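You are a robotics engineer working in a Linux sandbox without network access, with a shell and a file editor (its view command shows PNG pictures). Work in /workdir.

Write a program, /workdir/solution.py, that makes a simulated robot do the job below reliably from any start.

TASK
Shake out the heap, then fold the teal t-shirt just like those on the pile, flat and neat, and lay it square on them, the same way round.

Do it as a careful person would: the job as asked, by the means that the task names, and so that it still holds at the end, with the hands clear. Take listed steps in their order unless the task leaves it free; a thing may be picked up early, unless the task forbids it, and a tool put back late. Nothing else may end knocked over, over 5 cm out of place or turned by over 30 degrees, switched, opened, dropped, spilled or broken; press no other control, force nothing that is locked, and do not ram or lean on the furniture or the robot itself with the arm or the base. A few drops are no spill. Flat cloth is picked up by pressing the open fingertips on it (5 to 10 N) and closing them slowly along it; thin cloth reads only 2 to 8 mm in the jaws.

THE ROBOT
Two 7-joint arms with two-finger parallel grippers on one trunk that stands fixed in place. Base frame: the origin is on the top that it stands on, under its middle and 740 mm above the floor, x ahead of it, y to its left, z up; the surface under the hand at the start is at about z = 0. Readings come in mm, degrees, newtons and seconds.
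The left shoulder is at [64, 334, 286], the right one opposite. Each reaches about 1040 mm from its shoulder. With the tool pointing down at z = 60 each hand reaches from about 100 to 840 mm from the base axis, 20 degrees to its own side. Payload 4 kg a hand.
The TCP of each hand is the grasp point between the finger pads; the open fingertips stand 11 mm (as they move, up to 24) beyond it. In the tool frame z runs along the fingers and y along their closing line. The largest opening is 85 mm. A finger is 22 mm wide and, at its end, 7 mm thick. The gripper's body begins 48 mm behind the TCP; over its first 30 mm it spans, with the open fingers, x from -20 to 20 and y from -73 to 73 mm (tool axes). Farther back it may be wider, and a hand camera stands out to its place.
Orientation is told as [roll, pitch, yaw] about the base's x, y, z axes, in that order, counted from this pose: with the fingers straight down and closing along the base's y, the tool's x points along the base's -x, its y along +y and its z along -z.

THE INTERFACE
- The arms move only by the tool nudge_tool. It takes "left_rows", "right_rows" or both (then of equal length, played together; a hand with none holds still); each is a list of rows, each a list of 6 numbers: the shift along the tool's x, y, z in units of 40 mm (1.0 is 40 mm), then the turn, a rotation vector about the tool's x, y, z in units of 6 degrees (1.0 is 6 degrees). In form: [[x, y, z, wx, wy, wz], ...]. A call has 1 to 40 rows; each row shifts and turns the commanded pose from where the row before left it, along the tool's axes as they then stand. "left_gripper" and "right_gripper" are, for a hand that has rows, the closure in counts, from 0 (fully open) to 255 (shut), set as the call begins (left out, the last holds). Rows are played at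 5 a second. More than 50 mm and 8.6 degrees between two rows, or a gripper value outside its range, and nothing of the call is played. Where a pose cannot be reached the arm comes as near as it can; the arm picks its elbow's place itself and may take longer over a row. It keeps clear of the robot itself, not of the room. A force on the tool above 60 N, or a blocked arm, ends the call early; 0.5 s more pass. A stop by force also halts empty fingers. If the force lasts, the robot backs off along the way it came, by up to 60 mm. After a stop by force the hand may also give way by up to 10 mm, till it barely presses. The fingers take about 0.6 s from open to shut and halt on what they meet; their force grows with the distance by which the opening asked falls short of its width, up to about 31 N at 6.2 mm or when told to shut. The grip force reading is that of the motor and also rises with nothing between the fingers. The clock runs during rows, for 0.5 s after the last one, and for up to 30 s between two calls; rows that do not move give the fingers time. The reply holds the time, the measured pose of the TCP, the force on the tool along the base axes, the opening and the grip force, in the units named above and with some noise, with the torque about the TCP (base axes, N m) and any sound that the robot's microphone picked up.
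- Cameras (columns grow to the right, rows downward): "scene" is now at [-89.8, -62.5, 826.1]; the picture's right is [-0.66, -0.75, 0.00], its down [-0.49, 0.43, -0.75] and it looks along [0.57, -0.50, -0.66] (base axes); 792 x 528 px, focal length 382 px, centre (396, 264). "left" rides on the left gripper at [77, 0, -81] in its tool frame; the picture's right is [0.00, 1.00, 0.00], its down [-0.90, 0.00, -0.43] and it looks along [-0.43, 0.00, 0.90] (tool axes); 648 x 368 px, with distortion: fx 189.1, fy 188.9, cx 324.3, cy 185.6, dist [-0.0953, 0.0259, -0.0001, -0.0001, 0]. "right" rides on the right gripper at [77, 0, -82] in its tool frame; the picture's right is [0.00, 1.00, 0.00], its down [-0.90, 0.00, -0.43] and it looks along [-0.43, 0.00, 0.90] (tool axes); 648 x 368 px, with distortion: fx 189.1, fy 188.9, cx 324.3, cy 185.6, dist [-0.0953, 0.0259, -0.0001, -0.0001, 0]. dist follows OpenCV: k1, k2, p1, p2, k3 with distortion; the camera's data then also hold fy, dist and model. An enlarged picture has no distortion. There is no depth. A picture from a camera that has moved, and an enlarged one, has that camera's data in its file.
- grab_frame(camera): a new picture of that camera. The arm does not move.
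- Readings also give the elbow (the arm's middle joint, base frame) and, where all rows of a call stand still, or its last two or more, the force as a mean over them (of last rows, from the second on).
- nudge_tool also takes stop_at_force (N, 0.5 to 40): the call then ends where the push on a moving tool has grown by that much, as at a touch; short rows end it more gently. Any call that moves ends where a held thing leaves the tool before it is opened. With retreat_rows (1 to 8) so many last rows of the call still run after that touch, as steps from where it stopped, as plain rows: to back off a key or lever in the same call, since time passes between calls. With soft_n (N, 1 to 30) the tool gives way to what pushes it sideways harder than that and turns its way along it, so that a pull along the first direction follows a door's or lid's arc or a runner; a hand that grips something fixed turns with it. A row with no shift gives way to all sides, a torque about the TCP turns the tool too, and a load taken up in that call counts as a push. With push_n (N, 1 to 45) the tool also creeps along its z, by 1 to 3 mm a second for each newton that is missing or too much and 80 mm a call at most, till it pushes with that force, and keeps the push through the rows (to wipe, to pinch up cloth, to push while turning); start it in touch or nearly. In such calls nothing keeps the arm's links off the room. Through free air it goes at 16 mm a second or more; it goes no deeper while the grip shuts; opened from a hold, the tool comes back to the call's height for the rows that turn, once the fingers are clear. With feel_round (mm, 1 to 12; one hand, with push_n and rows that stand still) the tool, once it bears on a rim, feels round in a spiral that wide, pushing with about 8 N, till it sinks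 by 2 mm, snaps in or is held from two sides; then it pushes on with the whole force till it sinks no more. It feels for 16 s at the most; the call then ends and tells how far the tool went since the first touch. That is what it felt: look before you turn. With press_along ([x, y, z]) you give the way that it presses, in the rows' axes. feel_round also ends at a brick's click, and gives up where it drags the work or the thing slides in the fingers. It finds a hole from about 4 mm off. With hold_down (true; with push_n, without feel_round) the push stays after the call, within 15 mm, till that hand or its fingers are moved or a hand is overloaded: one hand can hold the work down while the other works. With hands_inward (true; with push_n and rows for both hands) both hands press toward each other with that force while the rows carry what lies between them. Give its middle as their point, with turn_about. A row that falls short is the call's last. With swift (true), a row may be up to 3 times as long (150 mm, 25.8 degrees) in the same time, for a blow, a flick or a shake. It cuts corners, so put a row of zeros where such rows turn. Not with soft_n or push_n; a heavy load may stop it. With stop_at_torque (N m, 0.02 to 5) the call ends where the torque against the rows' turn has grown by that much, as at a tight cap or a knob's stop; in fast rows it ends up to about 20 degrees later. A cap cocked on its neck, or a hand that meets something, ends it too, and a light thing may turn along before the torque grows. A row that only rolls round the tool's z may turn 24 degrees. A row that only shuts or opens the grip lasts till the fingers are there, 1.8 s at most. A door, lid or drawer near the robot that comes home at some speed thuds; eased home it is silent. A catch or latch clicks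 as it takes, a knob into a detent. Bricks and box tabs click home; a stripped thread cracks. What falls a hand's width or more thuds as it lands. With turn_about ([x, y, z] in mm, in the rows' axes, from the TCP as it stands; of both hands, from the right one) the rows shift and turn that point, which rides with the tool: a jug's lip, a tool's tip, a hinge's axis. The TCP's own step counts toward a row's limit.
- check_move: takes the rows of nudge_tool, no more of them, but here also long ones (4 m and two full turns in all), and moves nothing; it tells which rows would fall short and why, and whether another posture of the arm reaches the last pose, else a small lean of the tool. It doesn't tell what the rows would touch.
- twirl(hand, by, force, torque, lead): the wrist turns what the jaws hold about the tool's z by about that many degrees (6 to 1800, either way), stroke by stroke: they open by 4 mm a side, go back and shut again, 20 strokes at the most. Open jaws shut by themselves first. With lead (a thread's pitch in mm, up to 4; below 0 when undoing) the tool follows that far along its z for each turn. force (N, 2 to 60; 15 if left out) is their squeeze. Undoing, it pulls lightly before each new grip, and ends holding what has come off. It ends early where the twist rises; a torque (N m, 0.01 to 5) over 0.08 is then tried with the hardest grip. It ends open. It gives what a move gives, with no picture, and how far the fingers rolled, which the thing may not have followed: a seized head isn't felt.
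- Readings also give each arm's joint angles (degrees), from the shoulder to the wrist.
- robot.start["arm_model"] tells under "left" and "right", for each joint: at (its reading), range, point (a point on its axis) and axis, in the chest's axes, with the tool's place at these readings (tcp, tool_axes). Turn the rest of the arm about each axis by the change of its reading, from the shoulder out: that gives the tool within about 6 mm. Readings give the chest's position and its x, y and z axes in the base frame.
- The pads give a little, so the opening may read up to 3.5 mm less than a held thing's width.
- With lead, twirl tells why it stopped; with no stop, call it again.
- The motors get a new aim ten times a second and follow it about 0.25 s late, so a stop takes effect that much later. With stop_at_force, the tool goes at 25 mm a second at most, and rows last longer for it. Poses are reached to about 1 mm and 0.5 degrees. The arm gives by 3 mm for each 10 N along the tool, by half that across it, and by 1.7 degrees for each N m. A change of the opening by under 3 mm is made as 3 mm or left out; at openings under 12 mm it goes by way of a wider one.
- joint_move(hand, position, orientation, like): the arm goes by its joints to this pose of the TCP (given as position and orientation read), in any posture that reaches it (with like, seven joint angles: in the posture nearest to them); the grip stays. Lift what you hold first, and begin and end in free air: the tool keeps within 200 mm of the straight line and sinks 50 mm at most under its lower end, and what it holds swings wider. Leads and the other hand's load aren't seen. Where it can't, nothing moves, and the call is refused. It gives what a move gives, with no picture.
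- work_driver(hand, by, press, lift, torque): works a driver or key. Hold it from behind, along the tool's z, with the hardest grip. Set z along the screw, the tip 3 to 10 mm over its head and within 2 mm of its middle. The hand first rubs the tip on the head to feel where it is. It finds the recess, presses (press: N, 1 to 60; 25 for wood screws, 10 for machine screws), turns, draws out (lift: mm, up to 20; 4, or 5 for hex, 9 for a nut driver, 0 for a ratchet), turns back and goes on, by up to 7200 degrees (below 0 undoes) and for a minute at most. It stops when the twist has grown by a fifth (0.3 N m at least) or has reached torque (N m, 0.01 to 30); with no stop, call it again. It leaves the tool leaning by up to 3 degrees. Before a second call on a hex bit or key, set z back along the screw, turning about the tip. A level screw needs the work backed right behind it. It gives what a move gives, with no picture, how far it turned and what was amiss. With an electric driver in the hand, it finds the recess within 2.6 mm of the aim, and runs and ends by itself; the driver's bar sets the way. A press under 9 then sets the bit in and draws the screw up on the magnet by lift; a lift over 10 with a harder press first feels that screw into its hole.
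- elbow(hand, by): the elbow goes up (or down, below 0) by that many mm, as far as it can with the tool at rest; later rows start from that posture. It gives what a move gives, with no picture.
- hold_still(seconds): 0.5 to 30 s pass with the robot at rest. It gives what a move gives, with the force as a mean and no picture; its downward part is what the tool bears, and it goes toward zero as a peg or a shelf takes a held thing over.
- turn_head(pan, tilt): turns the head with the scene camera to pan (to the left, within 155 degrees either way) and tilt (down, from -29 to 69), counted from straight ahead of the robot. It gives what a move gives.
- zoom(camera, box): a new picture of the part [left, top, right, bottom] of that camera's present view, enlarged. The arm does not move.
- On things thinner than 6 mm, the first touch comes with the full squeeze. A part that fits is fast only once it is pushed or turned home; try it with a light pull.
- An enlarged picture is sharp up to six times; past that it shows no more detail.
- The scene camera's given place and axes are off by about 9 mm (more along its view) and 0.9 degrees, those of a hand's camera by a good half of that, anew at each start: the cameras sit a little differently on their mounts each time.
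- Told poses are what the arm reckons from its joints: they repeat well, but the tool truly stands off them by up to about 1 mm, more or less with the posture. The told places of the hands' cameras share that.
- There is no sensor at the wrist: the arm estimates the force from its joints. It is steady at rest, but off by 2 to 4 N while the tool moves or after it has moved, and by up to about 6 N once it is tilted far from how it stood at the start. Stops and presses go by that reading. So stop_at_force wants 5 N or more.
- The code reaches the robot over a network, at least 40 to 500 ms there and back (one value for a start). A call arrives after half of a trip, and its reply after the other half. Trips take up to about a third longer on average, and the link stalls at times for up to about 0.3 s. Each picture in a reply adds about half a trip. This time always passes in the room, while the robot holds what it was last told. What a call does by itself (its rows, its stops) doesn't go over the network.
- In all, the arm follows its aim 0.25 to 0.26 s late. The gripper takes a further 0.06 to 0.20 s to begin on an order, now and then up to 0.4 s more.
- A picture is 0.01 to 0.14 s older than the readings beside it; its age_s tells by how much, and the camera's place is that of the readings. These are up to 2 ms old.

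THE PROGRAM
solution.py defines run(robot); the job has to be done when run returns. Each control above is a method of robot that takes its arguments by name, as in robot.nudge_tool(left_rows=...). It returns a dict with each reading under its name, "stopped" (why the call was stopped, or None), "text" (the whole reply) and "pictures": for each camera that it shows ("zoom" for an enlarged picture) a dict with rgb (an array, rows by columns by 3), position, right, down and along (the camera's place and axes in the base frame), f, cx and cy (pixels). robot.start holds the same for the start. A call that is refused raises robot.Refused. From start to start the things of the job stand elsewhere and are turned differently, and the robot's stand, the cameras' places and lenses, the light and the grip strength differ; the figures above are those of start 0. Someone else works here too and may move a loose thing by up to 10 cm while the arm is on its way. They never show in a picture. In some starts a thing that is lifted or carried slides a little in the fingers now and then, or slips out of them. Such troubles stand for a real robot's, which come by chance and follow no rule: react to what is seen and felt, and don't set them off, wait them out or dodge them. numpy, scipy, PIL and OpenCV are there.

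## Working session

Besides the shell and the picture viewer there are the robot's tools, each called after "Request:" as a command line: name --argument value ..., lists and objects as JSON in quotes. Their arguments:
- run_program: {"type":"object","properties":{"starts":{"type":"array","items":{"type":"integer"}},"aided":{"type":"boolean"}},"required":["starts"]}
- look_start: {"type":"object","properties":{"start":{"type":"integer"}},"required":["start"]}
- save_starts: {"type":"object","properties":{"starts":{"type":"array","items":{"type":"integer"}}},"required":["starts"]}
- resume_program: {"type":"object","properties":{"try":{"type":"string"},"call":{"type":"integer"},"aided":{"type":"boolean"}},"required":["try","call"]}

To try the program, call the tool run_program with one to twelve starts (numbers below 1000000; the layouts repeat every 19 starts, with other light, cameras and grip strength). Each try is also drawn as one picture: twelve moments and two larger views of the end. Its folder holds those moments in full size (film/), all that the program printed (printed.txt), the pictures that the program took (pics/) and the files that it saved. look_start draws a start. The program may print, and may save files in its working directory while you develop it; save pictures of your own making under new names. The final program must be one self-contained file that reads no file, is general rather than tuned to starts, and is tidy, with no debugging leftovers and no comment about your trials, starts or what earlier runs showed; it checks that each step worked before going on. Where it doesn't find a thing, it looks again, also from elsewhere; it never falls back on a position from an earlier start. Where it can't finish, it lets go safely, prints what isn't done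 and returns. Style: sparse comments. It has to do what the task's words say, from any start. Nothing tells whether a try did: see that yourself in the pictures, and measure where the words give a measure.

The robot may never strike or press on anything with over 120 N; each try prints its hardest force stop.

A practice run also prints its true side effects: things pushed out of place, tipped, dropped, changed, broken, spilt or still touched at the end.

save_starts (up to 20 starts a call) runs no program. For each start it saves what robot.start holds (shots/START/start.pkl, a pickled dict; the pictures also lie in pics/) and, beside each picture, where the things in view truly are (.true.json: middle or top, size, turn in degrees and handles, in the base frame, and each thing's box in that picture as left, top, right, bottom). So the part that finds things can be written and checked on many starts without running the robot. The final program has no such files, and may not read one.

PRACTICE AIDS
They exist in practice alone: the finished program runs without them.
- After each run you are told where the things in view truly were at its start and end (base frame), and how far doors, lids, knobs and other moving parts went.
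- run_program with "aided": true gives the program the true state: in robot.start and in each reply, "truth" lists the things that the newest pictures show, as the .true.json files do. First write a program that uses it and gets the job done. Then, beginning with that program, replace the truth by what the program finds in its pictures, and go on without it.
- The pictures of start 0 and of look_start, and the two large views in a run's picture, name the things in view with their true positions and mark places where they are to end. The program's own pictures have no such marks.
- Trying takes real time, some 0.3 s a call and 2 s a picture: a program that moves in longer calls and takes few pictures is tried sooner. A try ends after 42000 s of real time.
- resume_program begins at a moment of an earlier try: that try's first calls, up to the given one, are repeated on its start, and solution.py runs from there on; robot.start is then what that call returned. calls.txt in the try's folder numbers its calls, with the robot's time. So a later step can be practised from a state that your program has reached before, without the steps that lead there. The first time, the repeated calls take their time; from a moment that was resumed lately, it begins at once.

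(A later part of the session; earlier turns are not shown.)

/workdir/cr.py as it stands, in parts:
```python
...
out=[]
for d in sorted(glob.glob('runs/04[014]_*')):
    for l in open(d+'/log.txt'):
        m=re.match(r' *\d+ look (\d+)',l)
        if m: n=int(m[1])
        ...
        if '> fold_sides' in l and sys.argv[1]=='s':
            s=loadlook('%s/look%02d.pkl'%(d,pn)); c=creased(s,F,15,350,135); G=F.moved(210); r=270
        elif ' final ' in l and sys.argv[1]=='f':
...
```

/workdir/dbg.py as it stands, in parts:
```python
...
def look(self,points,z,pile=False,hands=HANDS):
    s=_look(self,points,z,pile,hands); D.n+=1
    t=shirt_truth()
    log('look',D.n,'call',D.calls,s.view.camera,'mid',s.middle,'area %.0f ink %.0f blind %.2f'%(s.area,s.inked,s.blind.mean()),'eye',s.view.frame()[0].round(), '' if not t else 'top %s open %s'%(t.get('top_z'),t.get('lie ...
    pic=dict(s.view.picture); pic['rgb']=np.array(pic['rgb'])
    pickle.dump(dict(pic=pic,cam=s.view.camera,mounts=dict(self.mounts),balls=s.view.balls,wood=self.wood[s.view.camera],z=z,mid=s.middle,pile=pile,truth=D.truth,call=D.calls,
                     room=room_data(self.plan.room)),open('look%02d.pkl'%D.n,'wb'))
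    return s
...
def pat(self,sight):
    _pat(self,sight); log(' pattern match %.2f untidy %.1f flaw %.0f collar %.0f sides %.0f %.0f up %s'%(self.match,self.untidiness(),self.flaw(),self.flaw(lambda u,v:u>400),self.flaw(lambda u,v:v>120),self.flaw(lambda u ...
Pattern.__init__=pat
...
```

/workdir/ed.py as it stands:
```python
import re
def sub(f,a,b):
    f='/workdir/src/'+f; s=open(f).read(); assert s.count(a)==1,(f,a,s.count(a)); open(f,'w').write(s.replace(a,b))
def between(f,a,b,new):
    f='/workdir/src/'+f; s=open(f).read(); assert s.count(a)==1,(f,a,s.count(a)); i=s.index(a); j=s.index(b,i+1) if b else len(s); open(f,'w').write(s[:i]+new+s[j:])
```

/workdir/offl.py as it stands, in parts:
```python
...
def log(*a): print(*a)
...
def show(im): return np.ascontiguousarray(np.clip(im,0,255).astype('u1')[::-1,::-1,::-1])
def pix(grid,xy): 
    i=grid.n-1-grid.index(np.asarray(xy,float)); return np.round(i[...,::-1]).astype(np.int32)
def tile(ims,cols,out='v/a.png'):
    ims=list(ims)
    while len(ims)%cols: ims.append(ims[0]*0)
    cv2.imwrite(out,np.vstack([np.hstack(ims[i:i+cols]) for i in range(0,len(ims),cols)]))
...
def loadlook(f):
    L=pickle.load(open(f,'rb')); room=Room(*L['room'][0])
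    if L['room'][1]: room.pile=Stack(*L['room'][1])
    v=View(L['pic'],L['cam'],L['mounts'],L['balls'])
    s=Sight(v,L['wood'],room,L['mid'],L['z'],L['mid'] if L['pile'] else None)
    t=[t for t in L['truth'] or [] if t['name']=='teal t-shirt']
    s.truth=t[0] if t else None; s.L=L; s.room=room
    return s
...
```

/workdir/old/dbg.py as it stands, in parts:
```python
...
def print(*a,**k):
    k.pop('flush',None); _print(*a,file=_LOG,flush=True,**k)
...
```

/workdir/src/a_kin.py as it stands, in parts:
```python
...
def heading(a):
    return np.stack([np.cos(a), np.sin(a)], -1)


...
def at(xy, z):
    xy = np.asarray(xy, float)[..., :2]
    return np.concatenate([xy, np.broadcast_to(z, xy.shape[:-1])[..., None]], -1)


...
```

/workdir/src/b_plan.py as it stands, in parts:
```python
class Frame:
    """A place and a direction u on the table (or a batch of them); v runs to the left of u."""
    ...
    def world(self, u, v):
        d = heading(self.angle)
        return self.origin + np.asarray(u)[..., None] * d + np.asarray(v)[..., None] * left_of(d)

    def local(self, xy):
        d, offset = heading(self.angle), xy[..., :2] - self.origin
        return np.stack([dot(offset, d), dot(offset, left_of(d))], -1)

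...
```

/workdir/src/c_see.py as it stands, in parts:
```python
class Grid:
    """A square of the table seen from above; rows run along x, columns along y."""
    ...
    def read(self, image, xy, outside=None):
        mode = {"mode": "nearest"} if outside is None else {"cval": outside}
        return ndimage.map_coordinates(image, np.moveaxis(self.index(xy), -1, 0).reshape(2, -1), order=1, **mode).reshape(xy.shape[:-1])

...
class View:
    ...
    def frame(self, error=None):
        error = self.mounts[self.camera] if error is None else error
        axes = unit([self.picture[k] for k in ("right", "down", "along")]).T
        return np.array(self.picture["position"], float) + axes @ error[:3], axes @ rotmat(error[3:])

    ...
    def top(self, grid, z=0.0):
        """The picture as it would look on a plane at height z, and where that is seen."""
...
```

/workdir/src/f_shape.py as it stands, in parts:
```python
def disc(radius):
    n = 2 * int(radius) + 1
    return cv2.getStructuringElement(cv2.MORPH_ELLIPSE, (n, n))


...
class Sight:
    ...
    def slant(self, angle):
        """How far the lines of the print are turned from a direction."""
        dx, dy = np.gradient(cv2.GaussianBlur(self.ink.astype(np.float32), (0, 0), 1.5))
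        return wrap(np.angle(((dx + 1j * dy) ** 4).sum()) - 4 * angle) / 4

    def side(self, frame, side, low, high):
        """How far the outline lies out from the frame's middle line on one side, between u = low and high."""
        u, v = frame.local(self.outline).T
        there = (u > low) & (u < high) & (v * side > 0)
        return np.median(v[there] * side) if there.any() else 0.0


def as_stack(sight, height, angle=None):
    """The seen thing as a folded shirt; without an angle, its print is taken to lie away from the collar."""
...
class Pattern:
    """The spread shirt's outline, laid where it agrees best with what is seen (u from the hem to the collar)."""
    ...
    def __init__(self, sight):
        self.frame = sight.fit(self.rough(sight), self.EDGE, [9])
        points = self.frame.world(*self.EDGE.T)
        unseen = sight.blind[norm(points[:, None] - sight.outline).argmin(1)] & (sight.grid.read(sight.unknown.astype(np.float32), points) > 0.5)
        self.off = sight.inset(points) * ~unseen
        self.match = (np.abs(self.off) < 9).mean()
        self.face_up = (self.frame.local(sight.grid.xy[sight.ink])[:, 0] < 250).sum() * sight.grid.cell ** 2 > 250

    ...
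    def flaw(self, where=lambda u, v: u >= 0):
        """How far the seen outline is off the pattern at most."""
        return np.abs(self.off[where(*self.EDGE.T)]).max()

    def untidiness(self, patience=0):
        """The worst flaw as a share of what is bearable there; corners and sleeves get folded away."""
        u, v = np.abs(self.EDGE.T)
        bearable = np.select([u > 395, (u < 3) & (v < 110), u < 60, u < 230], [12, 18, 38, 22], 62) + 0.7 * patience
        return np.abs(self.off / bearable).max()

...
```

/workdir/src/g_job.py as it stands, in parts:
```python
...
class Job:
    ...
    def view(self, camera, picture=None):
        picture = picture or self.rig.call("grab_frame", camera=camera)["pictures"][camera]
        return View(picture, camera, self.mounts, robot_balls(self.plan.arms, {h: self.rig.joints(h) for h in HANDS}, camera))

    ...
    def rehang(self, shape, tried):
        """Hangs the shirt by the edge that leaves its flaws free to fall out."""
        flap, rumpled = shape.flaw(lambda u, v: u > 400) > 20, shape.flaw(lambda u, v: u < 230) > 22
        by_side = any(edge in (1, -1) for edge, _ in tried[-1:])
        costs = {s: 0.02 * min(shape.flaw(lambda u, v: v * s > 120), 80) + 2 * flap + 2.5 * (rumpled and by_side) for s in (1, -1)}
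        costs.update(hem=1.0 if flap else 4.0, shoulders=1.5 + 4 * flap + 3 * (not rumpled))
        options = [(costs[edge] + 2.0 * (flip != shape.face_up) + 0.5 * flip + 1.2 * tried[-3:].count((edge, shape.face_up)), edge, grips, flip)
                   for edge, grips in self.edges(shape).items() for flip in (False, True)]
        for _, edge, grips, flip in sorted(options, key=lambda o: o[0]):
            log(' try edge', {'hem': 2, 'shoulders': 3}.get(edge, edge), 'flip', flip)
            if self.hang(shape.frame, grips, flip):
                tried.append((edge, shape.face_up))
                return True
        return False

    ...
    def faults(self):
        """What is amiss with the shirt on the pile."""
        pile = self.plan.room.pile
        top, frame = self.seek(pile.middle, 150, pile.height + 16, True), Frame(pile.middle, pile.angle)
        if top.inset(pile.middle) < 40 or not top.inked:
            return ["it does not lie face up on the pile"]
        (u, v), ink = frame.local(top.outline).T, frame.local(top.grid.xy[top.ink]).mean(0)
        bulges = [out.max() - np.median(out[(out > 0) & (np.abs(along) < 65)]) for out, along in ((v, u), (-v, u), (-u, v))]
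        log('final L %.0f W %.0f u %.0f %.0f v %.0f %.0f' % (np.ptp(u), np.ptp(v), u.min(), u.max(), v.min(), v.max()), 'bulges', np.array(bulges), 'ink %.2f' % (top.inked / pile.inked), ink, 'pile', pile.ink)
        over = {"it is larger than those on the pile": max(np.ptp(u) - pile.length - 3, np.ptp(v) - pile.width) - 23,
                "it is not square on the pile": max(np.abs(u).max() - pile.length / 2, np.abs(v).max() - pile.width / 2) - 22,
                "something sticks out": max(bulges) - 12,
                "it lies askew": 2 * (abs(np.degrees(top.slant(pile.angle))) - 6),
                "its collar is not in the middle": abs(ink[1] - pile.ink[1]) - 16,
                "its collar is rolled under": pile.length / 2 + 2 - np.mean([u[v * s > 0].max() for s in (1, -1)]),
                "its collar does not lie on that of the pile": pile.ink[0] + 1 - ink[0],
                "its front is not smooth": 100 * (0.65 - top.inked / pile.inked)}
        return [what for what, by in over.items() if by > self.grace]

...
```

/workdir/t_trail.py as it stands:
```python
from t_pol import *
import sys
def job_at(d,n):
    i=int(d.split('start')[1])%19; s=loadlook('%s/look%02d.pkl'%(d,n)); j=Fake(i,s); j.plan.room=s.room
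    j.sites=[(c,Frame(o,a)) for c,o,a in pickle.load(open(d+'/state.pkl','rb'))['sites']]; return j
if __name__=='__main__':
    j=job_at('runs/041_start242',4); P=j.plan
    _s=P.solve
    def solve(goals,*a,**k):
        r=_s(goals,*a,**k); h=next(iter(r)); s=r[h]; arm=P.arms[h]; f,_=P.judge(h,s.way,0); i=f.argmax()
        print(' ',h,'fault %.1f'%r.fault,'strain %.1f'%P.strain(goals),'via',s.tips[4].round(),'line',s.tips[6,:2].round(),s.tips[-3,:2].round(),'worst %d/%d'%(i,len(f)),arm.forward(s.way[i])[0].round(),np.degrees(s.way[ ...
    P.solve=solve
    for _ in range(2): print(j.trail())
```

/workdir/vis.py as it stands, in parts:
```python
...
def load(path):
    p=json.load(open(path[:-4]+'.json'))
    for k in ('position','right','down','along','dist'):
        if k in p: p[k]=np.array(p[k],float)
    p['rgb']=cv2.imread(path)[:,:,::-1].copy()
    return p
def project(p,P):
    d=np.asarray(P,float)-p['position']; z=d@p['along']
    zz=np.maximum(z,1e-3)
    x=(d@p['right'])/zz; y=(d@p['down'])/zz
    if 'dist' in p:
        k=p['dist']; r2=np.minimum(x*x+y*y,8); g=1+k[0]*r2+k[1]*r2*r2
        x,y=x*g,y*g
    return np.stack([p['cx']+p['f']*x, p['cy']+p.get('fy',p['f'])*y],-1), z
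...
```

View /workdir/v/s.png

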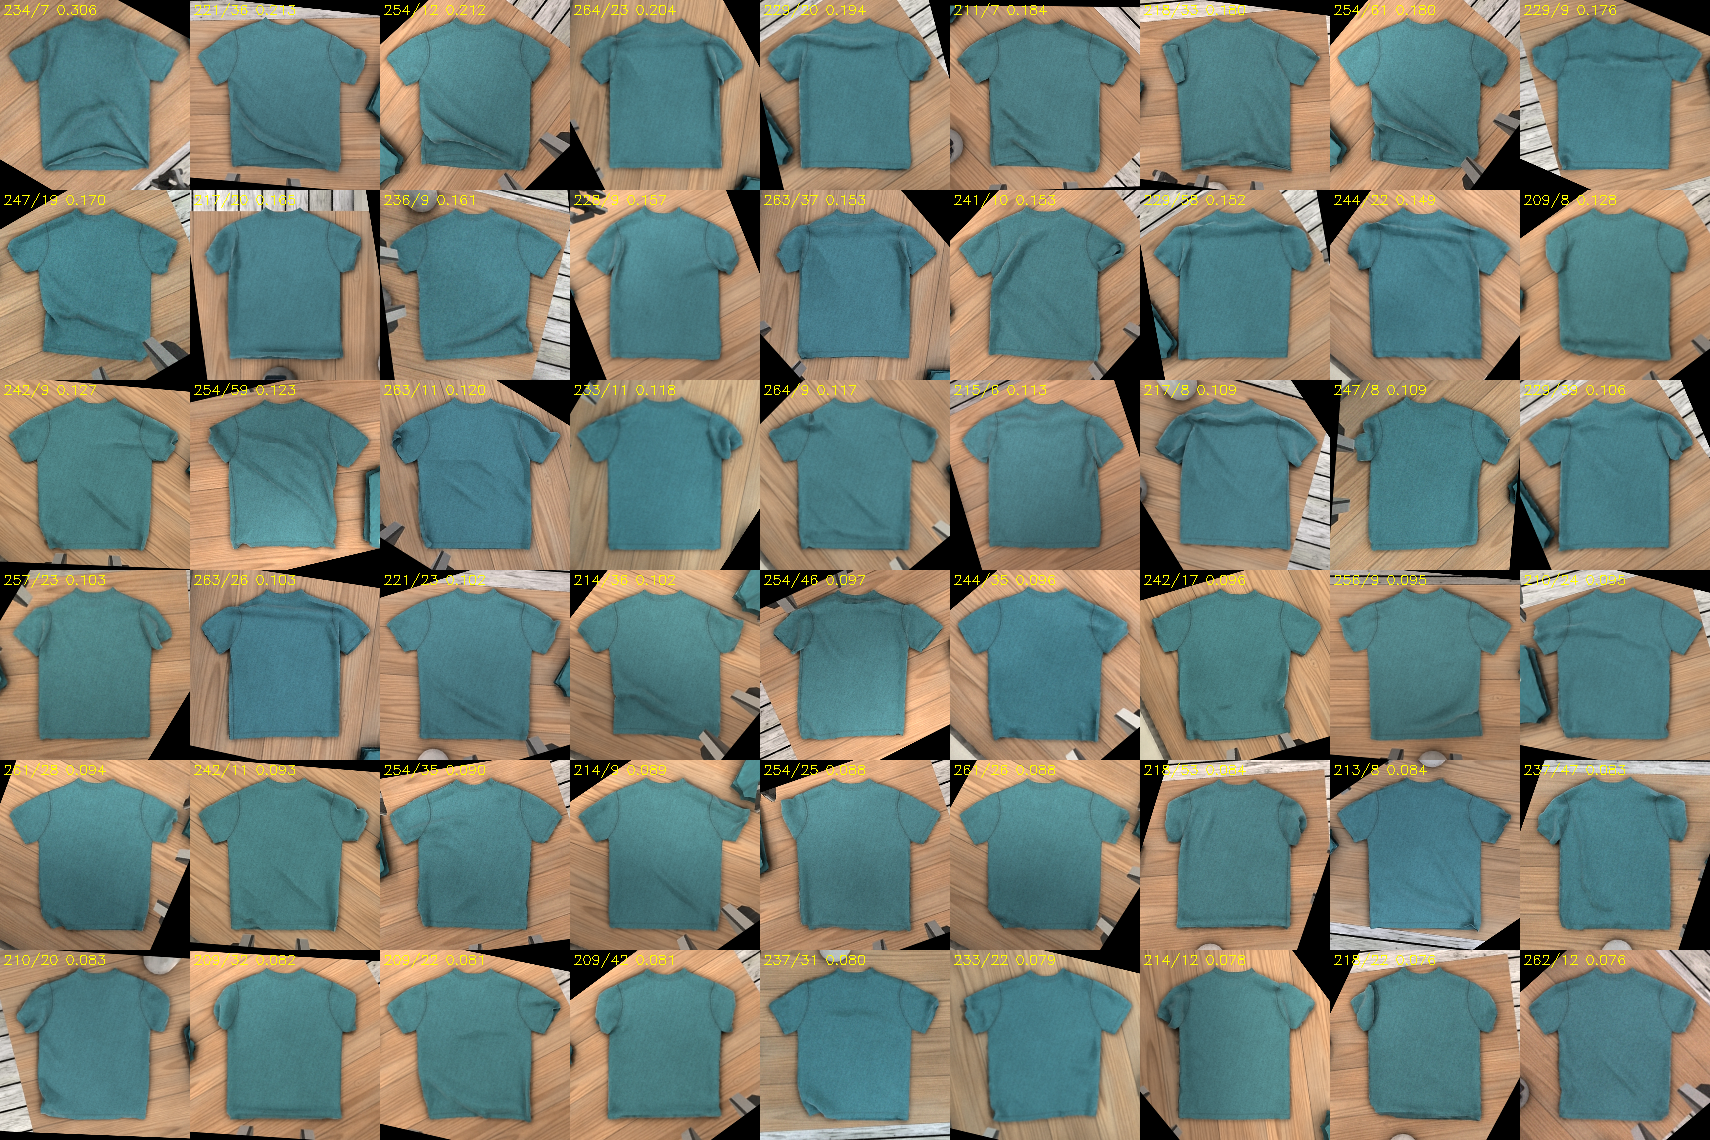

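View /workdir/v/f.png

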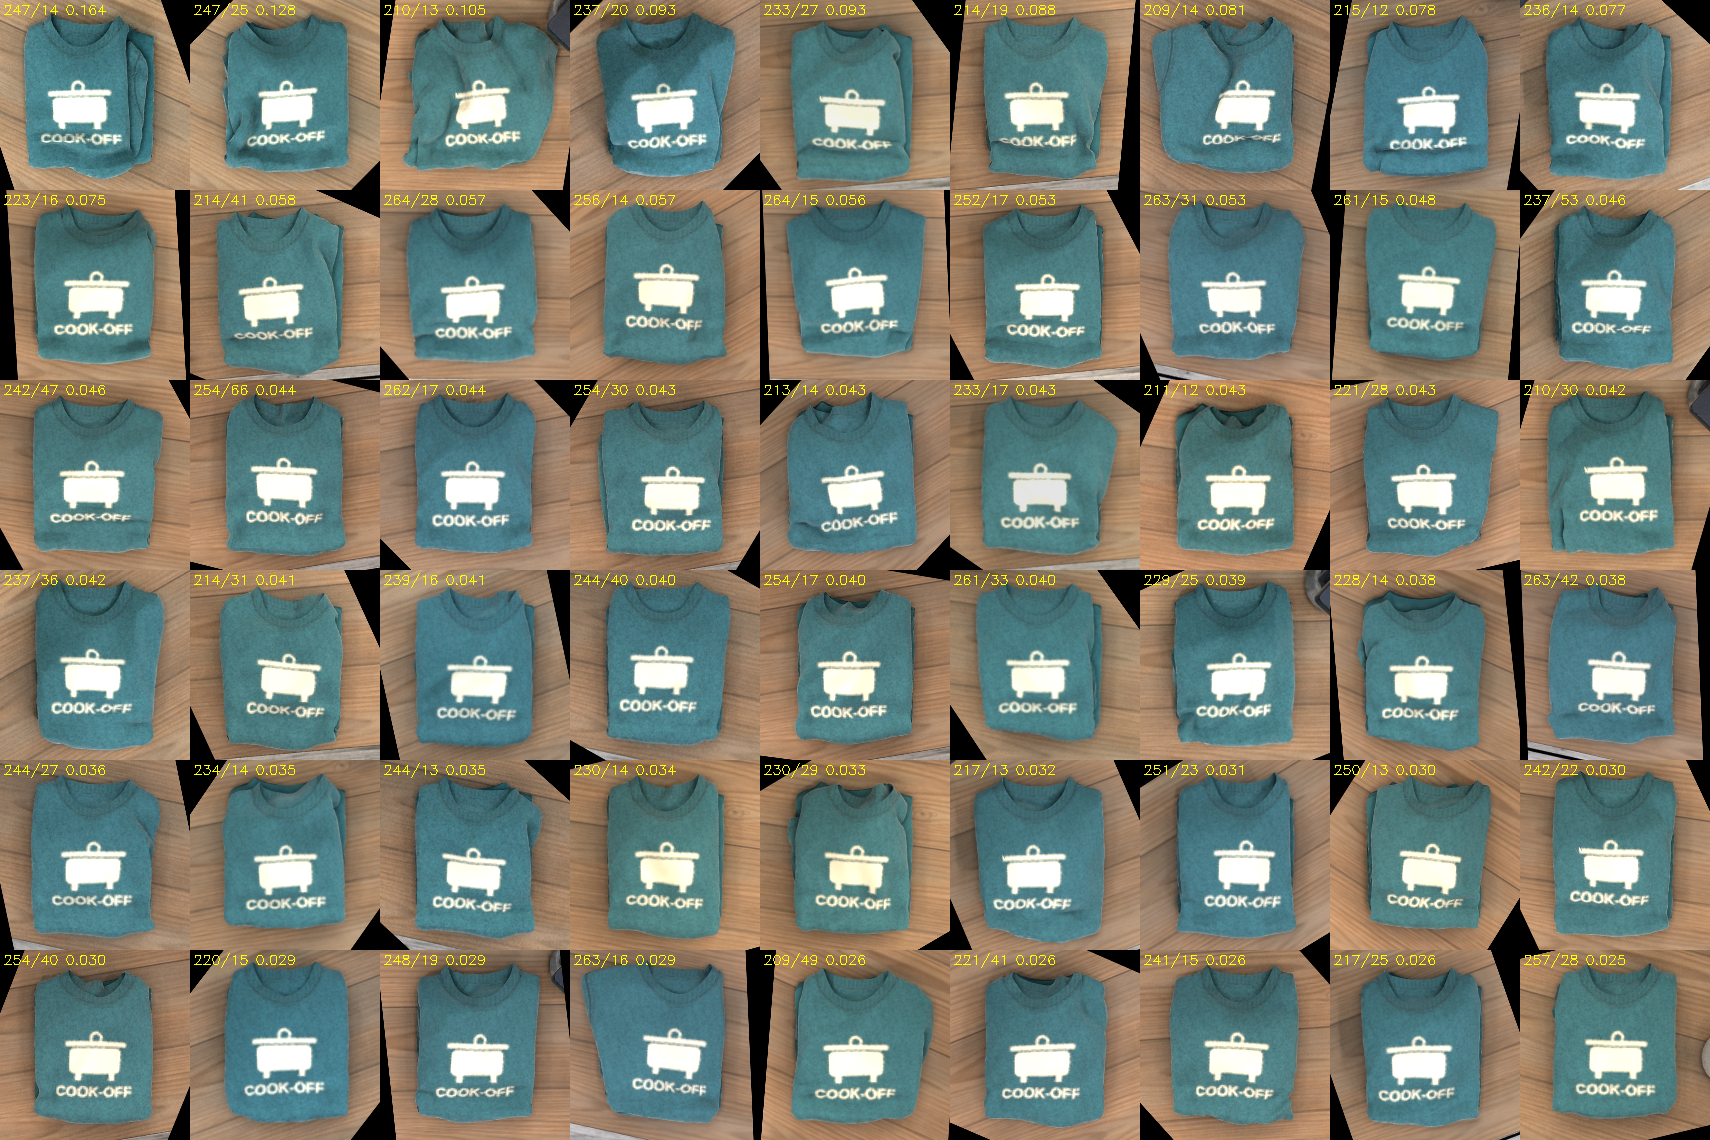

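```bash
cd /workdir && cat > co.py <<'EOF'
from offl import *
import re
N={247:(99,8),248:(103,-2),250:(101,-28),251:(111,-8),252:(102,-5),254:(103,3),256:(108,-8),257:(106,-2),261:(111,13),262:(107,3),263:(99,-23),264:(101,6)}
def shade(self,sig):
    plain=(self.depth>3)&(cv2.dilate(self.ink.astype(np.uint8),disc(4))==0)
    light=np.log(self.rgb.mean(-1)+1)
    fine,broad=[cv2.GaussianBlur(light*plain,(0,0),s)/(cv2.GaussianBlur(plain.astype(light.dtype),(0,0),s)+1e-6) for s in sig]
    return ((broad-fine)*plain).astype('f4')
R=[];ims=[]
for d in sorted(glob.glob('runs/04[014]_*')):
    L=open(d+'/log.txt').read().split('\n'); last=max(int(m[1]) for l in L if (m:=re.match(r' *\d+ look (\d+)',l)))
    for l in L:
        m=re.match(r' *\d+ look (\d+)',l)
        if m: n=int(m[1])
        if ' final ' not in l: continue
        s=loadlook('%s/look%02d.pkl'%(d,n)); F=Frame(s.room.pile.middle,s.room.pile.angle)
        t=F.local(np.array(s.truth['neck'])) if s.truth else np.array(N[int(d[-3:])] if n==last else (np.nan,np.nan))
        u,v=F.local(s.outline).T; ink=F.local(s.grid.xy[s.ink]).mean(0)
        a=ink[1]+135*np.sin(s.slant(F.angle))
        arc=heading(np.linspace(1.9,4.38,40))*(52,60)
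        C=np.mgrid[80:135:2,-44:45:2].reshape(2,-1).T
        P=C[:,None]+arc
        sh=shade(s,(0.8,3)); sc=s.grid.read(np.clip(sh,-.04,.04),F.world(P[...,0],P[...,1])).mean(-1); b=C[sc.argmax()]
        R.append((*t,a,*b,sc.max(),ink[0]))
        g=Grid((0,0),140,140/95.001); xy=F.world(g.xy[...,0],g.xy[...,1]); uv=s.view.project(at(xy,s.z)).astype('f4')
        im=show(cv2.remap(s.view.rgb,uv[...,0],uv[...,1],cv2.INTER_LINEAR)*min(2.5,110/np.median(s.rgb[s.mask].mean(-1))))[:100,:190].copy()
        for p in pix(g,(b+arc)[::3]): cv2.circle(im,tuple(p.tolist()),1,(0,0,255),-1)
        cv2.putText(im,'%s/%d %s %s'%(d[-3:],n,b,t.round()),(3,94),0,0.35,(0,255,255),1); ims.append(im)
        print(d[-3:],n,t.round(),'ink %.0f'%a,'arc',b,'%.3f'%sc.max(),'tips %.0f'%np.mean([u[v*k>0].max() for k in (1,-1)]))
R=np.array(R); R=R[~np.isnan(R[:,0])]
print(np.std(R[:,2]-R[:,1]),np.std(R[:,4]-R[:,1]),np.std(R[:,3]-R[:,0]),np.std(R[:,1])); tile(ims,8)
EOF
OMP_NUM_THREADS=1 python3 co.py
```

```text
209 14 [100. -20.] ink -30 arc [128  -2] 0.019 tips 112
209 49 [98. -7.] ink -1 arc [106  -2] 0.025 tips 110
210 13 [107.  -3.] ink -1 arc [130  -6] 0.017 tips 112
210 30 [114.   4.] ink -1 arc [116   6] 0.029 tips 120
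211 12 [ 76. -13.] ink -4 arc [108  -4] 0.027 tips 103
213 14 [103.  24.] ink 16 arc [102  18] 0.022 tips 113
214 19 [104.   5.] ink 15 arc [108  10] 0.031 tips 112
214 31 [97. -9.] ink -16 arc [106 -10] 0.026 tips 108
214 41 [100.  21.] ink 28 arc [102  24] 0.019 tips 110
215 12 [103.  -4.] ink 0 arc [104   0] 0.023 tips 110
217 13 [105.   5.] ink 19 arc [104  14] 0.028 tips 113
217 25 [100.   3.] ink 12 arc [102  12] 0.028 tips 109
220 15 [114.   0.] ink 8 arc [116   2] 0.022 tips 120
221 28 [102.   5.] ink -2 arc [106   6] 0.029 tips 114
221 41 [89. -5.] ink -2 arc [108   4] 0.023 tips 105
223 16 [103. -10.] ink 3 arc [112  -8] 0.027 tips 112
227 18 [98.  5.] ink 13 arc [102   6] 0.027 tips 109
228 14 [83.  7.] ink -3 arc [102   4] 0.030 tips 107
229 25 [108.  -6.] ink 1 arc [108   0] 0.029 tips 120
230 14 [ 98. -10.] ink -12 arc [120  10] 0.017 tips 115
230 29 [ 87. -26.] ink -10 arc [108 -12] 0.015 tips 105
233 17 [103.  -0.] ink 4 arc [108   0] 0.027 tips 110
233 27 [86. -4.] ink -0 arc [100   6] 0.016 tips 104
234 14 [ 89. -11.] ink 9 arc [106  -2] 0.019 tips 114
236 14 [97. -5.] ink 3 arc [108   8] 0.021 tips 108
237 20 [106.   8.] ink 6 arc [120  22] 0.022 tips 115
237 36 [115.   4.] ink 2 arc [114   2] 0.023 tips 122
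237 53 [98. -4.] ink -3 arc [112  -2] 0.024 tips 111
239 16 [102. -14.] ink -7 arc [106 -10] 0.029 tips 110
241 15 [106. -10.] ink -9 arc [106  -8] 0.018 tips 115
242 22 [112.   0.] ink 3 arc [120 -16] 0.016 tips 120
242 47 [102.   0.] ink 9 arc [110   2] 0.028 tips 112
244 13 [99. -7.] ink -8 arc [102  -8] 0.028 tips 109
244 27 [109.  -1.] ink 6 arc [112  -2] 0.023 tips 112
244 40 [116.   2.] ink 8 arc [118   0] 0.024 tips 119
247 14 [nan nan] ink 22 arc [126  30] 0.016 tips 116
247 25 [99  8] ink 3 arc [110   8] 0.031 tips 111
248 19 [103  -2] ink -4 arc [108  -8] 0.029 tips 116
250 13 [101 -28] ink -14 arc [106 -24] 0.030 tips 111
251 23 [111  -8] ink -19 arc [110 -14] 0.026 tips 117
252 17 [102  -5] ink -5 arc [106  -4] 0.030 tips 113
254 17 [nan nan] ink 12 arc [112  10] 0.023 tips 107
254 30 [nan nan] ink -9 arc [102 -12] 0.028 tips 107
254 40 [nan nan] ink -4 arc [112  -4] 0.025 tips 107
254 51 [nan nan] ink -2 arc [112  -8] 0.028 tips 120
254 66 [103   3] ink -1 arc [112   0] 0.024 tips 115
256 14 [108  -8] ink -9 arc [120  -8] 0.024 tips 120
257 28 [106  -2] ink -8 arc [114  -6] 0.028 tips 117
261 15 [nan nan] ink -10 arc [118 -14] 0.028 tips 119
261 33 [111  13] ink 14 arc [114  10] 0.028 tips 118
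262 17 [107   3] ink 3 arc [112   2] 0.025 tips 117
263 16 [nan nan] ink -24 arc [128 -34] 0.018 tips 119
263 31 [nan nan] ink 3 arc [110   8] 0.017 tips 120
263 42 [ 99 -23] ink -7 arc [112 -14] 0.018 tips 115
264 15 [nan nan] ink 11 arc [116   8] 0.032 tips 119
264 28 [101   6] ink 13 arc [106   8] 0.030 tips 114
7.337622912413551 6.659020234815247 7.913847396536345 10.258280507014327
```

View /workdir/v/a.png

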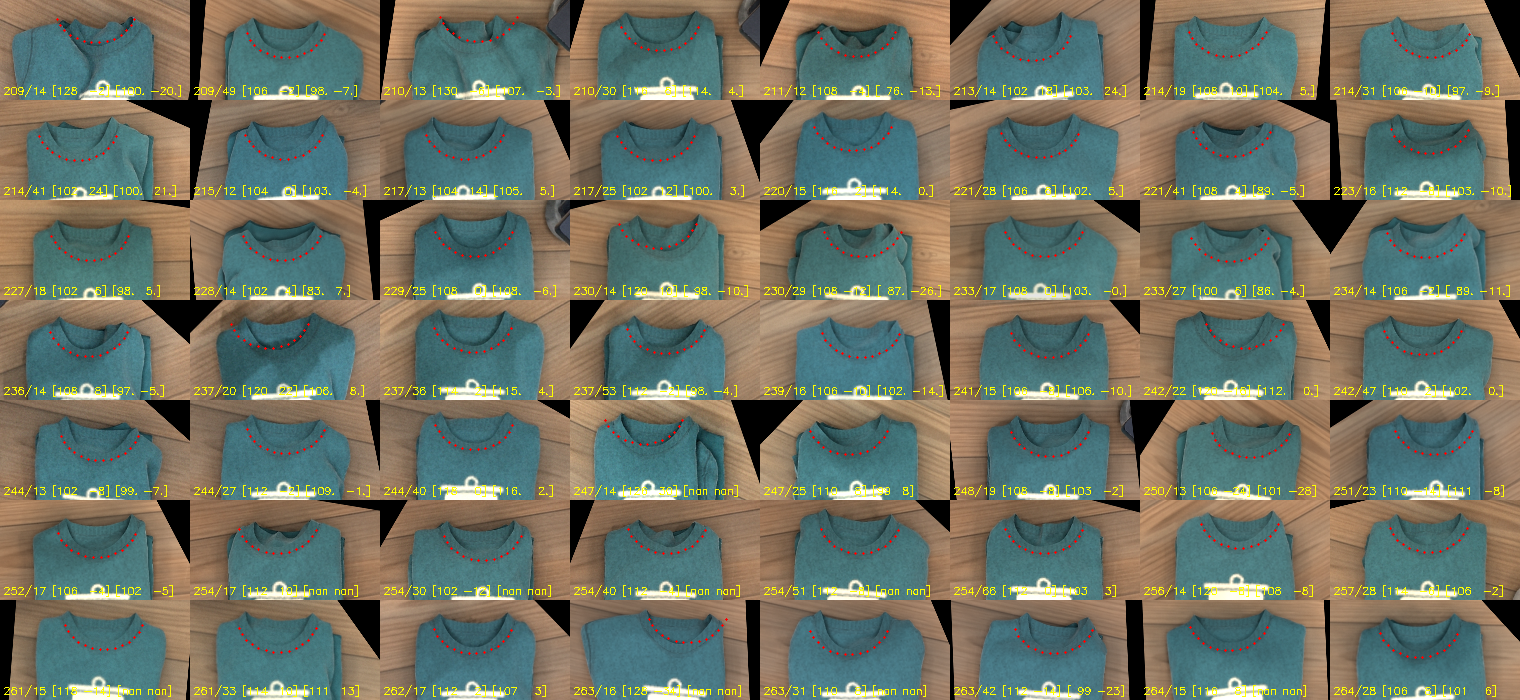

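```bash
cd /workdir && cat > tz.py <<'EOF'
import pickle,glob,re
for d in sorted(glob.glob('runs/04[01]_*')):
    o=[]
    for l in open(d+'/log.txt'):
        m=re.match(r' *\d+ look (\d+).*top (\S+) open (\S+)',l)
        if m: n,t,op=m.groups()
        if '> fold_sides' in l: o=['spread %s(%s)'%(t,op)]
        for k in (' strip ',' packet '):
            if k in l: o.append(k+t)
        if ' final ' in l: print(d[-3:],n,*o,'final',float(t)-42,op)
L=pickle.load(open('runs/041_start239/look16.pkl','rb')); print(L['truth'])
EOF
python3 tz.py; ls runs/044_start262/pics | tail -5; tail -12 runs/044_start250/calls.txt | cut -c1-150
```

```text
209 14 spread 27.0(0.9)  strip 39.0  packet 60.0 final 45.0 0.3
209 49 spread 28.0(0.9)  strip 48.0  packet 46.0 final 41.0 0.28
210 13 spread 22.0(0.98)  strip 33.0  packet 41.0 final 41.0 0.3
210 30 spread 19.0(0.97)  strip 32.0  packet 49.0 final 44.0 0.29
211 12 spread 22.0(0.95)  strip 30.0  packet 44.0 final 48.0 0.24
213 14 spread 27.0(0.97)  strip 42.0  packet 42.0 final 41.0 0.28
214 19 spread 30.0(0.95)  strip 34.0  packet 48.0  packet 48.0 final 45.0 0.27
214 31 spread 26.0(0.95)  strip 32.0  packet 42.0  packet 42.0 final 39.0 0.27
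214 41 spread 23.0(0.93)  strip 34.0  packet 43.0 final 41.0 0.28
215 12 spread 30.0(0.93)  strip 33.0  packet 42.0 final 44.0 0.27
217 13 spread 24.0(0.92)  strip 32.0  packet 52.0 final 44.0 0.29
217 25 spread 25.0(0.95)  strip 33.0  packet 43.0 final 45.0 0.26
220 15 spread 31.0(0.96)  strip 35.0  packet 45.0 final 40.0 0.28
221 28 spread 19.0(0.97)  strip 29.0  packet 49.0 final 39.0 0.28
221 41 spread 24.0(0.95)  strip 34.0  packet 50.0 final 42.0 0.26
223 16 spread 15.0(1.0)  strip 31.0  packet 46.0 final 43.0 0.27
227 18 spread 21.0(0.96)  strip 41.0  packet 39.0 final 39.0 0.25
228 14 spread 26.0(0.93)  strip 40.0  packet 51.0 final 49.0 0.25
229 25 spread 27.0(0.94)  strip 36.0  packet 44.0 final 38.0 0.27
230 14 spread 20.0(0.98)  strip 33.0  packet 47.0 final 43.0 0.26
230 29 spread 30.0(0.97)  strip 31.0  packet 40.0 final 50.0 0.25
233 17 spread 26.0(0.98)  strip 41.0  packet 50.0 final 42.0 0.28
233 27 spread 24.0(0.95)  strip 32.0  packet 44.0 final 45.0 0.24
234 14 spread 19.0(0.99)  strip 31.0  packet 39.0 final 46.0 0.24
236 14 spread 27.0(0.96)  strip 35.0  packet 44.0 final 45.0 0.27
237 20 spread 24.0(0.97)  strip 39.0  packet 53.0 final 42.0 0.28
237 36 spread 21.0(0.98)  strip 37.0  packet 46.0 final 43.0 0.3
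237 53 spread 23.0(0.93)  strip 38.0  packet 43.0 final 42.0 0.26
239 16 spread 20.0(0.98)  strip 35.0  packet 43.0 final 40.0 0.26
241 15 spread 28.0(0.94)  strip 39.0  packet 60.0 final 44.0 0.28
242 22 spread 23.0(0.96)  strip 33.0  packet 47.0 final 41.0 0.28
242 47 spread 25.0(0.96)  strip 26.0  packet 36.0 final 39.0 0.27
244 13 spread 27.0(0.97)  strip 30.0  packet 41.0 final 43.0 0.26
244 27 spread 25.0(0.94)  strip 30.0  packet 45.0 final 40.0 0.28
244 40 spread 20.0(0.98)  strip 37.0  packet 45.0 final 39.0 0.27
[{'name': 'teal t-shirt', 'centre': [273.0, -17.0, 59.0], 'corners': [[317.0, 93.0, 62.0], [131.0, -11.0, 52.0], [206.0, -140.0, 48.0], [392.0, -48.0, 67.0]], 'top_z': 82.0, 'own_corners': [[217.0, -97.0, 43.0], [196.0, -29.0, 51.0], [251.0, -60.0, 68.0], [203.0, 5.0, 63.0]], 'lies_open': 0.26, 'neck': [159.0, -52.0, 43.0]}, {'name': 'folded teal t-shirt', 'centre': [255.0, -22.0, 31.0], 'size': [189.0, 229.0, 21.0], 'yaw': 114.0, 'tilt': 0, 'foot_top_z': [21.0, 42.0]}, {'name': 'folded teal t-shirt', 'centre': [250.0, -31.0, 10.0], 'size': [189.0, 229.0, 21.0], 'yaw': 112.0, 'tilt': 0, 'foot_top_z': [-2.0, 22.0]}]
246_zoom.png
262_left.json
262_left.png
263_zoom.json
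263_zoom.png
128 313.1 s joint_move
129 314.2 s nudge_tool
130 315.5 s nudge_tool
131 317.9 s nudge_tool
132 322.6 s nudge_tool
133 326.3 s nudge_tool
134 328.4 s nudge_tool
135 329.9 s nudge_tool
136 333.5 s joint_move
137 336.8 s joint_move
138 336.8 s grab_frame
139 337.1 s zoom
```

```bash
cd /workdir && python3 -c "
import cv2,glob,numpy as np
ims=[cv2.imread(f)[600:,640:] for f in sorted(glob.glob('runs/044_*/film.png'))]
ims=[cv2.resize(i,(512,320)) for i in ims]
cv2.imwrite('v/a.png',np.vstack([np.hstack(ims[i:i+3]) for i in range(0,12,3)]))"
```

```text
(no output)
```

```bash
cd /workdir && cat > e_tmp.py <<'EOF'
from ed import *
f='f_shape.py'; g='g_job.py'
sub(f,'''    def side(self, frame, side, low, high):''','''    def shade(self, fine, broad):
        """How many percent darker the plain cloth is than its surroundings."""
        plain = ((self.depth > 5) & (cv2.dilate(self.ink.astype(np.uint8), disc(4)) == 0)).astype(np.float32)
        light = np.log(self.rgb.mean(-1) + 1).astype(np.float32) * plain
        near, far = (cv2.GaussianBlur(light, (0, 0), s) / (cv2.GaussianBlur(plain, (0, 0), s) + 1e-6) for s in (fine, broad))
        return 100 * (far - near) * plain

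    def creases(self, frame, low, high, half):
        """How dark the creases are between u = low and high, within half of the frame's middle line."""
        u, v = np.moveaxis(frame.local(self.grid.xy), -1, 0)
        return np.sort(self.shade(1.2, 7) * ((u > low) & (u < high) & (np.abs(v) < half)), None)[-120]

    def collar(self, frame):
        """How far the collar's seam lies off the middle line of a frame that stands at the collar end."""
        middles = np.mgrid[-16:17:2, -44:45:2].reshape(2, -1).T
        u, v = np.moveaxis(middles[:, None] + heading(np.linspace(1.9, 4.38, 40)) * (52, 60), -1, 0)
        return middles[self.grid.read(self.shade(0.8, 3).clip(-4, 4), frame.world(u, v)).mean(-1).argmax(), 1]

    def side(self, frame, side, low, high):''')
sub(f,'''        self.match = (np.abs''','''        self.creases = sight.creases(self.frame, 20, 260, 115)
        self.match = (np.abs''')
sub(f,'return np.abs(self.off / bearable).max()','return max(np.abs(self.off / bearable).max(), self.creases / (11 + patience))')
sub(g,'shape.flaw(lambda u, v: u < 230) > 22','shape.flaw(lambda u, v: u < 230) > 22 or shape.creases > 11')
sub(g,'abs(ink[1] - pile.ink[1]) - 16,','max(abs(ink[1] - pile.ink[1]), abs(top.collar(pile))) - 16,')
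sub(g,'pile.length / 2 + 2 - np.mean','pile.length / 2 + 1 - np.mean')
sub(g,'100 * (0.65 - top.inked / pile.inked)}','max(65 - 100 * top.inked / pile.inked, top.creases(frame, -95, 35, 72) - 8.5)}')
sub(g,"ink, 'pile', pile.ink)","ink, 'pile', pile.ink, 'collar', top.collar(pile), 'creases %.1f' % top.creases(frame, -95, 35, 72))")
EOF
python3 e_tmp.py; rm e_tmp.py
sed -i "s/ sides %.0f %.0f up %s'%(self.match,self.untidiness(),/ sides %.0f %.0f up %s'%(self.match,self.untidiness(),/" dbg.py
cat > t_chk.py <<'EOF'
from t_trail import *
import re,offl
offl.log=lambda *a:None
for d in sorted(glob.glob('runs/04[014]_*')):
    o=[]
    for l in open(d+'/log.txt'):
        m=re.match(r' *\d+ look (\d+)',l)
        if m: n=int(m[1])
        if ' pattern ' in l: pn=n
        if '> fold_sides' in l and sys.argv[1]=='s': o.append('%d:%.0f'%(pn,Pattern(loadlook('%s/look%02d.pkl'%(d,pn))).creases))
        if ' final ' in l and sys.argv[1]=='f':
            j=job_at(d,n); j.grace=0; j.plan.room.pile=p=as_stack(loadlook('%s/look%02d.pkl'%(d,n-1)),42); j.seek=lambda *a:j.sight
            print(d[-3:],n,j.sight.collar(p),'%.1f'%j.sight.creases(Frame(p.middle,p.angle),-95,35,72),j.faults())
    if o: print(d[-3:],*o,end=' | ')
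EOF
OMP_NUM_THREADS=1 python3 t_chk.py s > /tmp/o1 2>&1 & OMP_NUM_THREADS=1 python3 /workdir/t_chk.py f 2>&1 | cut -c1-150; wait; cat /tmp/o1
```

```text
209 14 -14 8.6 ['it is larger than those on the pile', 'it is not square on the pile', 'it lies askew', 'its front is not smooth']
209 49 -2 2.7 ['it is larger than those on the pile', 'it is not square on the pile']
210 13 2 10.5 ['it is larger than those on the pile', 'it is not square on the pile', 'something sticks out', 'its front is not smooth']
210 30 6 4.3 []
211 12 -4 4.8 ['its collar is rolled under']
213 14 18 4.5 ['it lies askew', 'its collar is not in the middle']
214 19 10 8.9 ['its front is not smooth']
214 31 -10 4.2 []
214 41 24 6.0 ['it is larger than those on the pile', 'it is not square on the pile', 'its collar is not in the middle']
215 12 0 7.9 []
217 13 14 3.4 ['it is larger than those on the pile']
217 25 12 2.6 []
220 15 2 3.1 []
221 28 6 4.9 ['it is larger than those on the pile', 'something sticks out']
221 41 6 2.6 ['its collar is rolled under']
223 16 -8 8.4 []
227 18 4 2.1 []
228 14 4 3.9 ['its collar is rolled under']
229 25 0 4.2 []
230 14 10 3.2 ['it is larger than those on the pile']
230 29 -12 3.3 ['its collar is rolled under']
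233 17 2 4.3 ['it is larger than those on the pile']
233 27 6 9.3 ['its collar is rolled under', 'its front is not smooth']
234 14 -2 3.5 []
236 14 10 7.9 []
237 20 22 9.8 ['it is larger than those on the pile', 'something sticks out', 'its collar is not in the middle', 'its front is not smooth']
237 36 2 4.1 ['it is larger than those on the pile']
237 53 -2 4.5 []
239 16 -10 4.1 []
241 15 -8 2.6 []
242 22 -16 3.2 ['it is larger than those on the pile']
242 47 2 5.2 ['something sticks out']
244 13 -8 3.5 ['something sticks out']
244 27 -2 3.6 ['its front is not smooth']
244 40 0 4.0 []
247 14 20 16.7 ['it is larger than those on the pile', 'its collar is not in the middle', 'its front is not smooth']
247 25 8 14.3 ['its front is not smooth']
248 19 -8 2.9 []
250 13 -24 3.0 ['its collar is not in the middle']
251 23 -14 3.2 ['it is larger than those on the pile']
252 17 -4 5.8 []
254 17 10 4.0 ['its collar is rolled under']
254 30 -12 4.1 ['its collar is rolled under']
254 40 -4 2.9 ['its collar is rolled under']
254 51 -8 2.4 ['it is larger than those on the pile', 'it is not square on the pile']
254 66 0 4.4 []
256 14 -8 5.8 []
257 28 -6 2.6 []
261 15 -14 4.8 ['something sticks out']
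261 33 10 3.6 []
262 17 2 4.5 []
263 16 -24 3.0 ['it is larger than those on the pile', 'it is not square on the pile', 'something sticks out', 'its collar is not in the middle']
263 31 8 5.9 ['it is larger than those on the pile']
263 42 -14 4.5 []
264 15 8 6.8 ['it is larger than those on the pile', 'it lies askew']
264 28 8 6.1 []
209 8:11 22:6 32:7 42:4 | 210 7:3 20:4 24:3 | 211 7:18 | 213 8:5 | 214 9:8 12:3 24:5 36:9 | 215 6:9 | 217 8:5 20:14 | 218 14:4 22:4 33:16 53:6 | 220 9:3 | 221 11:3 23:10 36:21 | 223 11:6 | 227 13:3 | 228 9:5 | 229 9:3 20:3 39:4 58:3 | 230 9:4 24:5 | 232 7:3 9:3 17:3 30:3 | 233 11:3 22:4 56:3 | 234 7:30 9:4 | 236 9:15 | 237 8:4 15:5 31:5 47:7 | 239 11:3 | 241 10:13 | 242 9:11 11:7 17:7 42:5 | 244 8:3 22:4 35:4 | 247 8:4 19:15 | 248 7:5 14:3 | 250 8:3 | 251 8:3 18:4 | 252 12:4 | 254 12:21 25:4 35:5 46:4 59:9 61:16 | 256 9:9 | 257 14:3 23:3 | 261 10:3 26:4 28:4 | 262 12:6 | 263 7:5 11:8 26:4 37:4 | 264 9:9 23:3 | 
```

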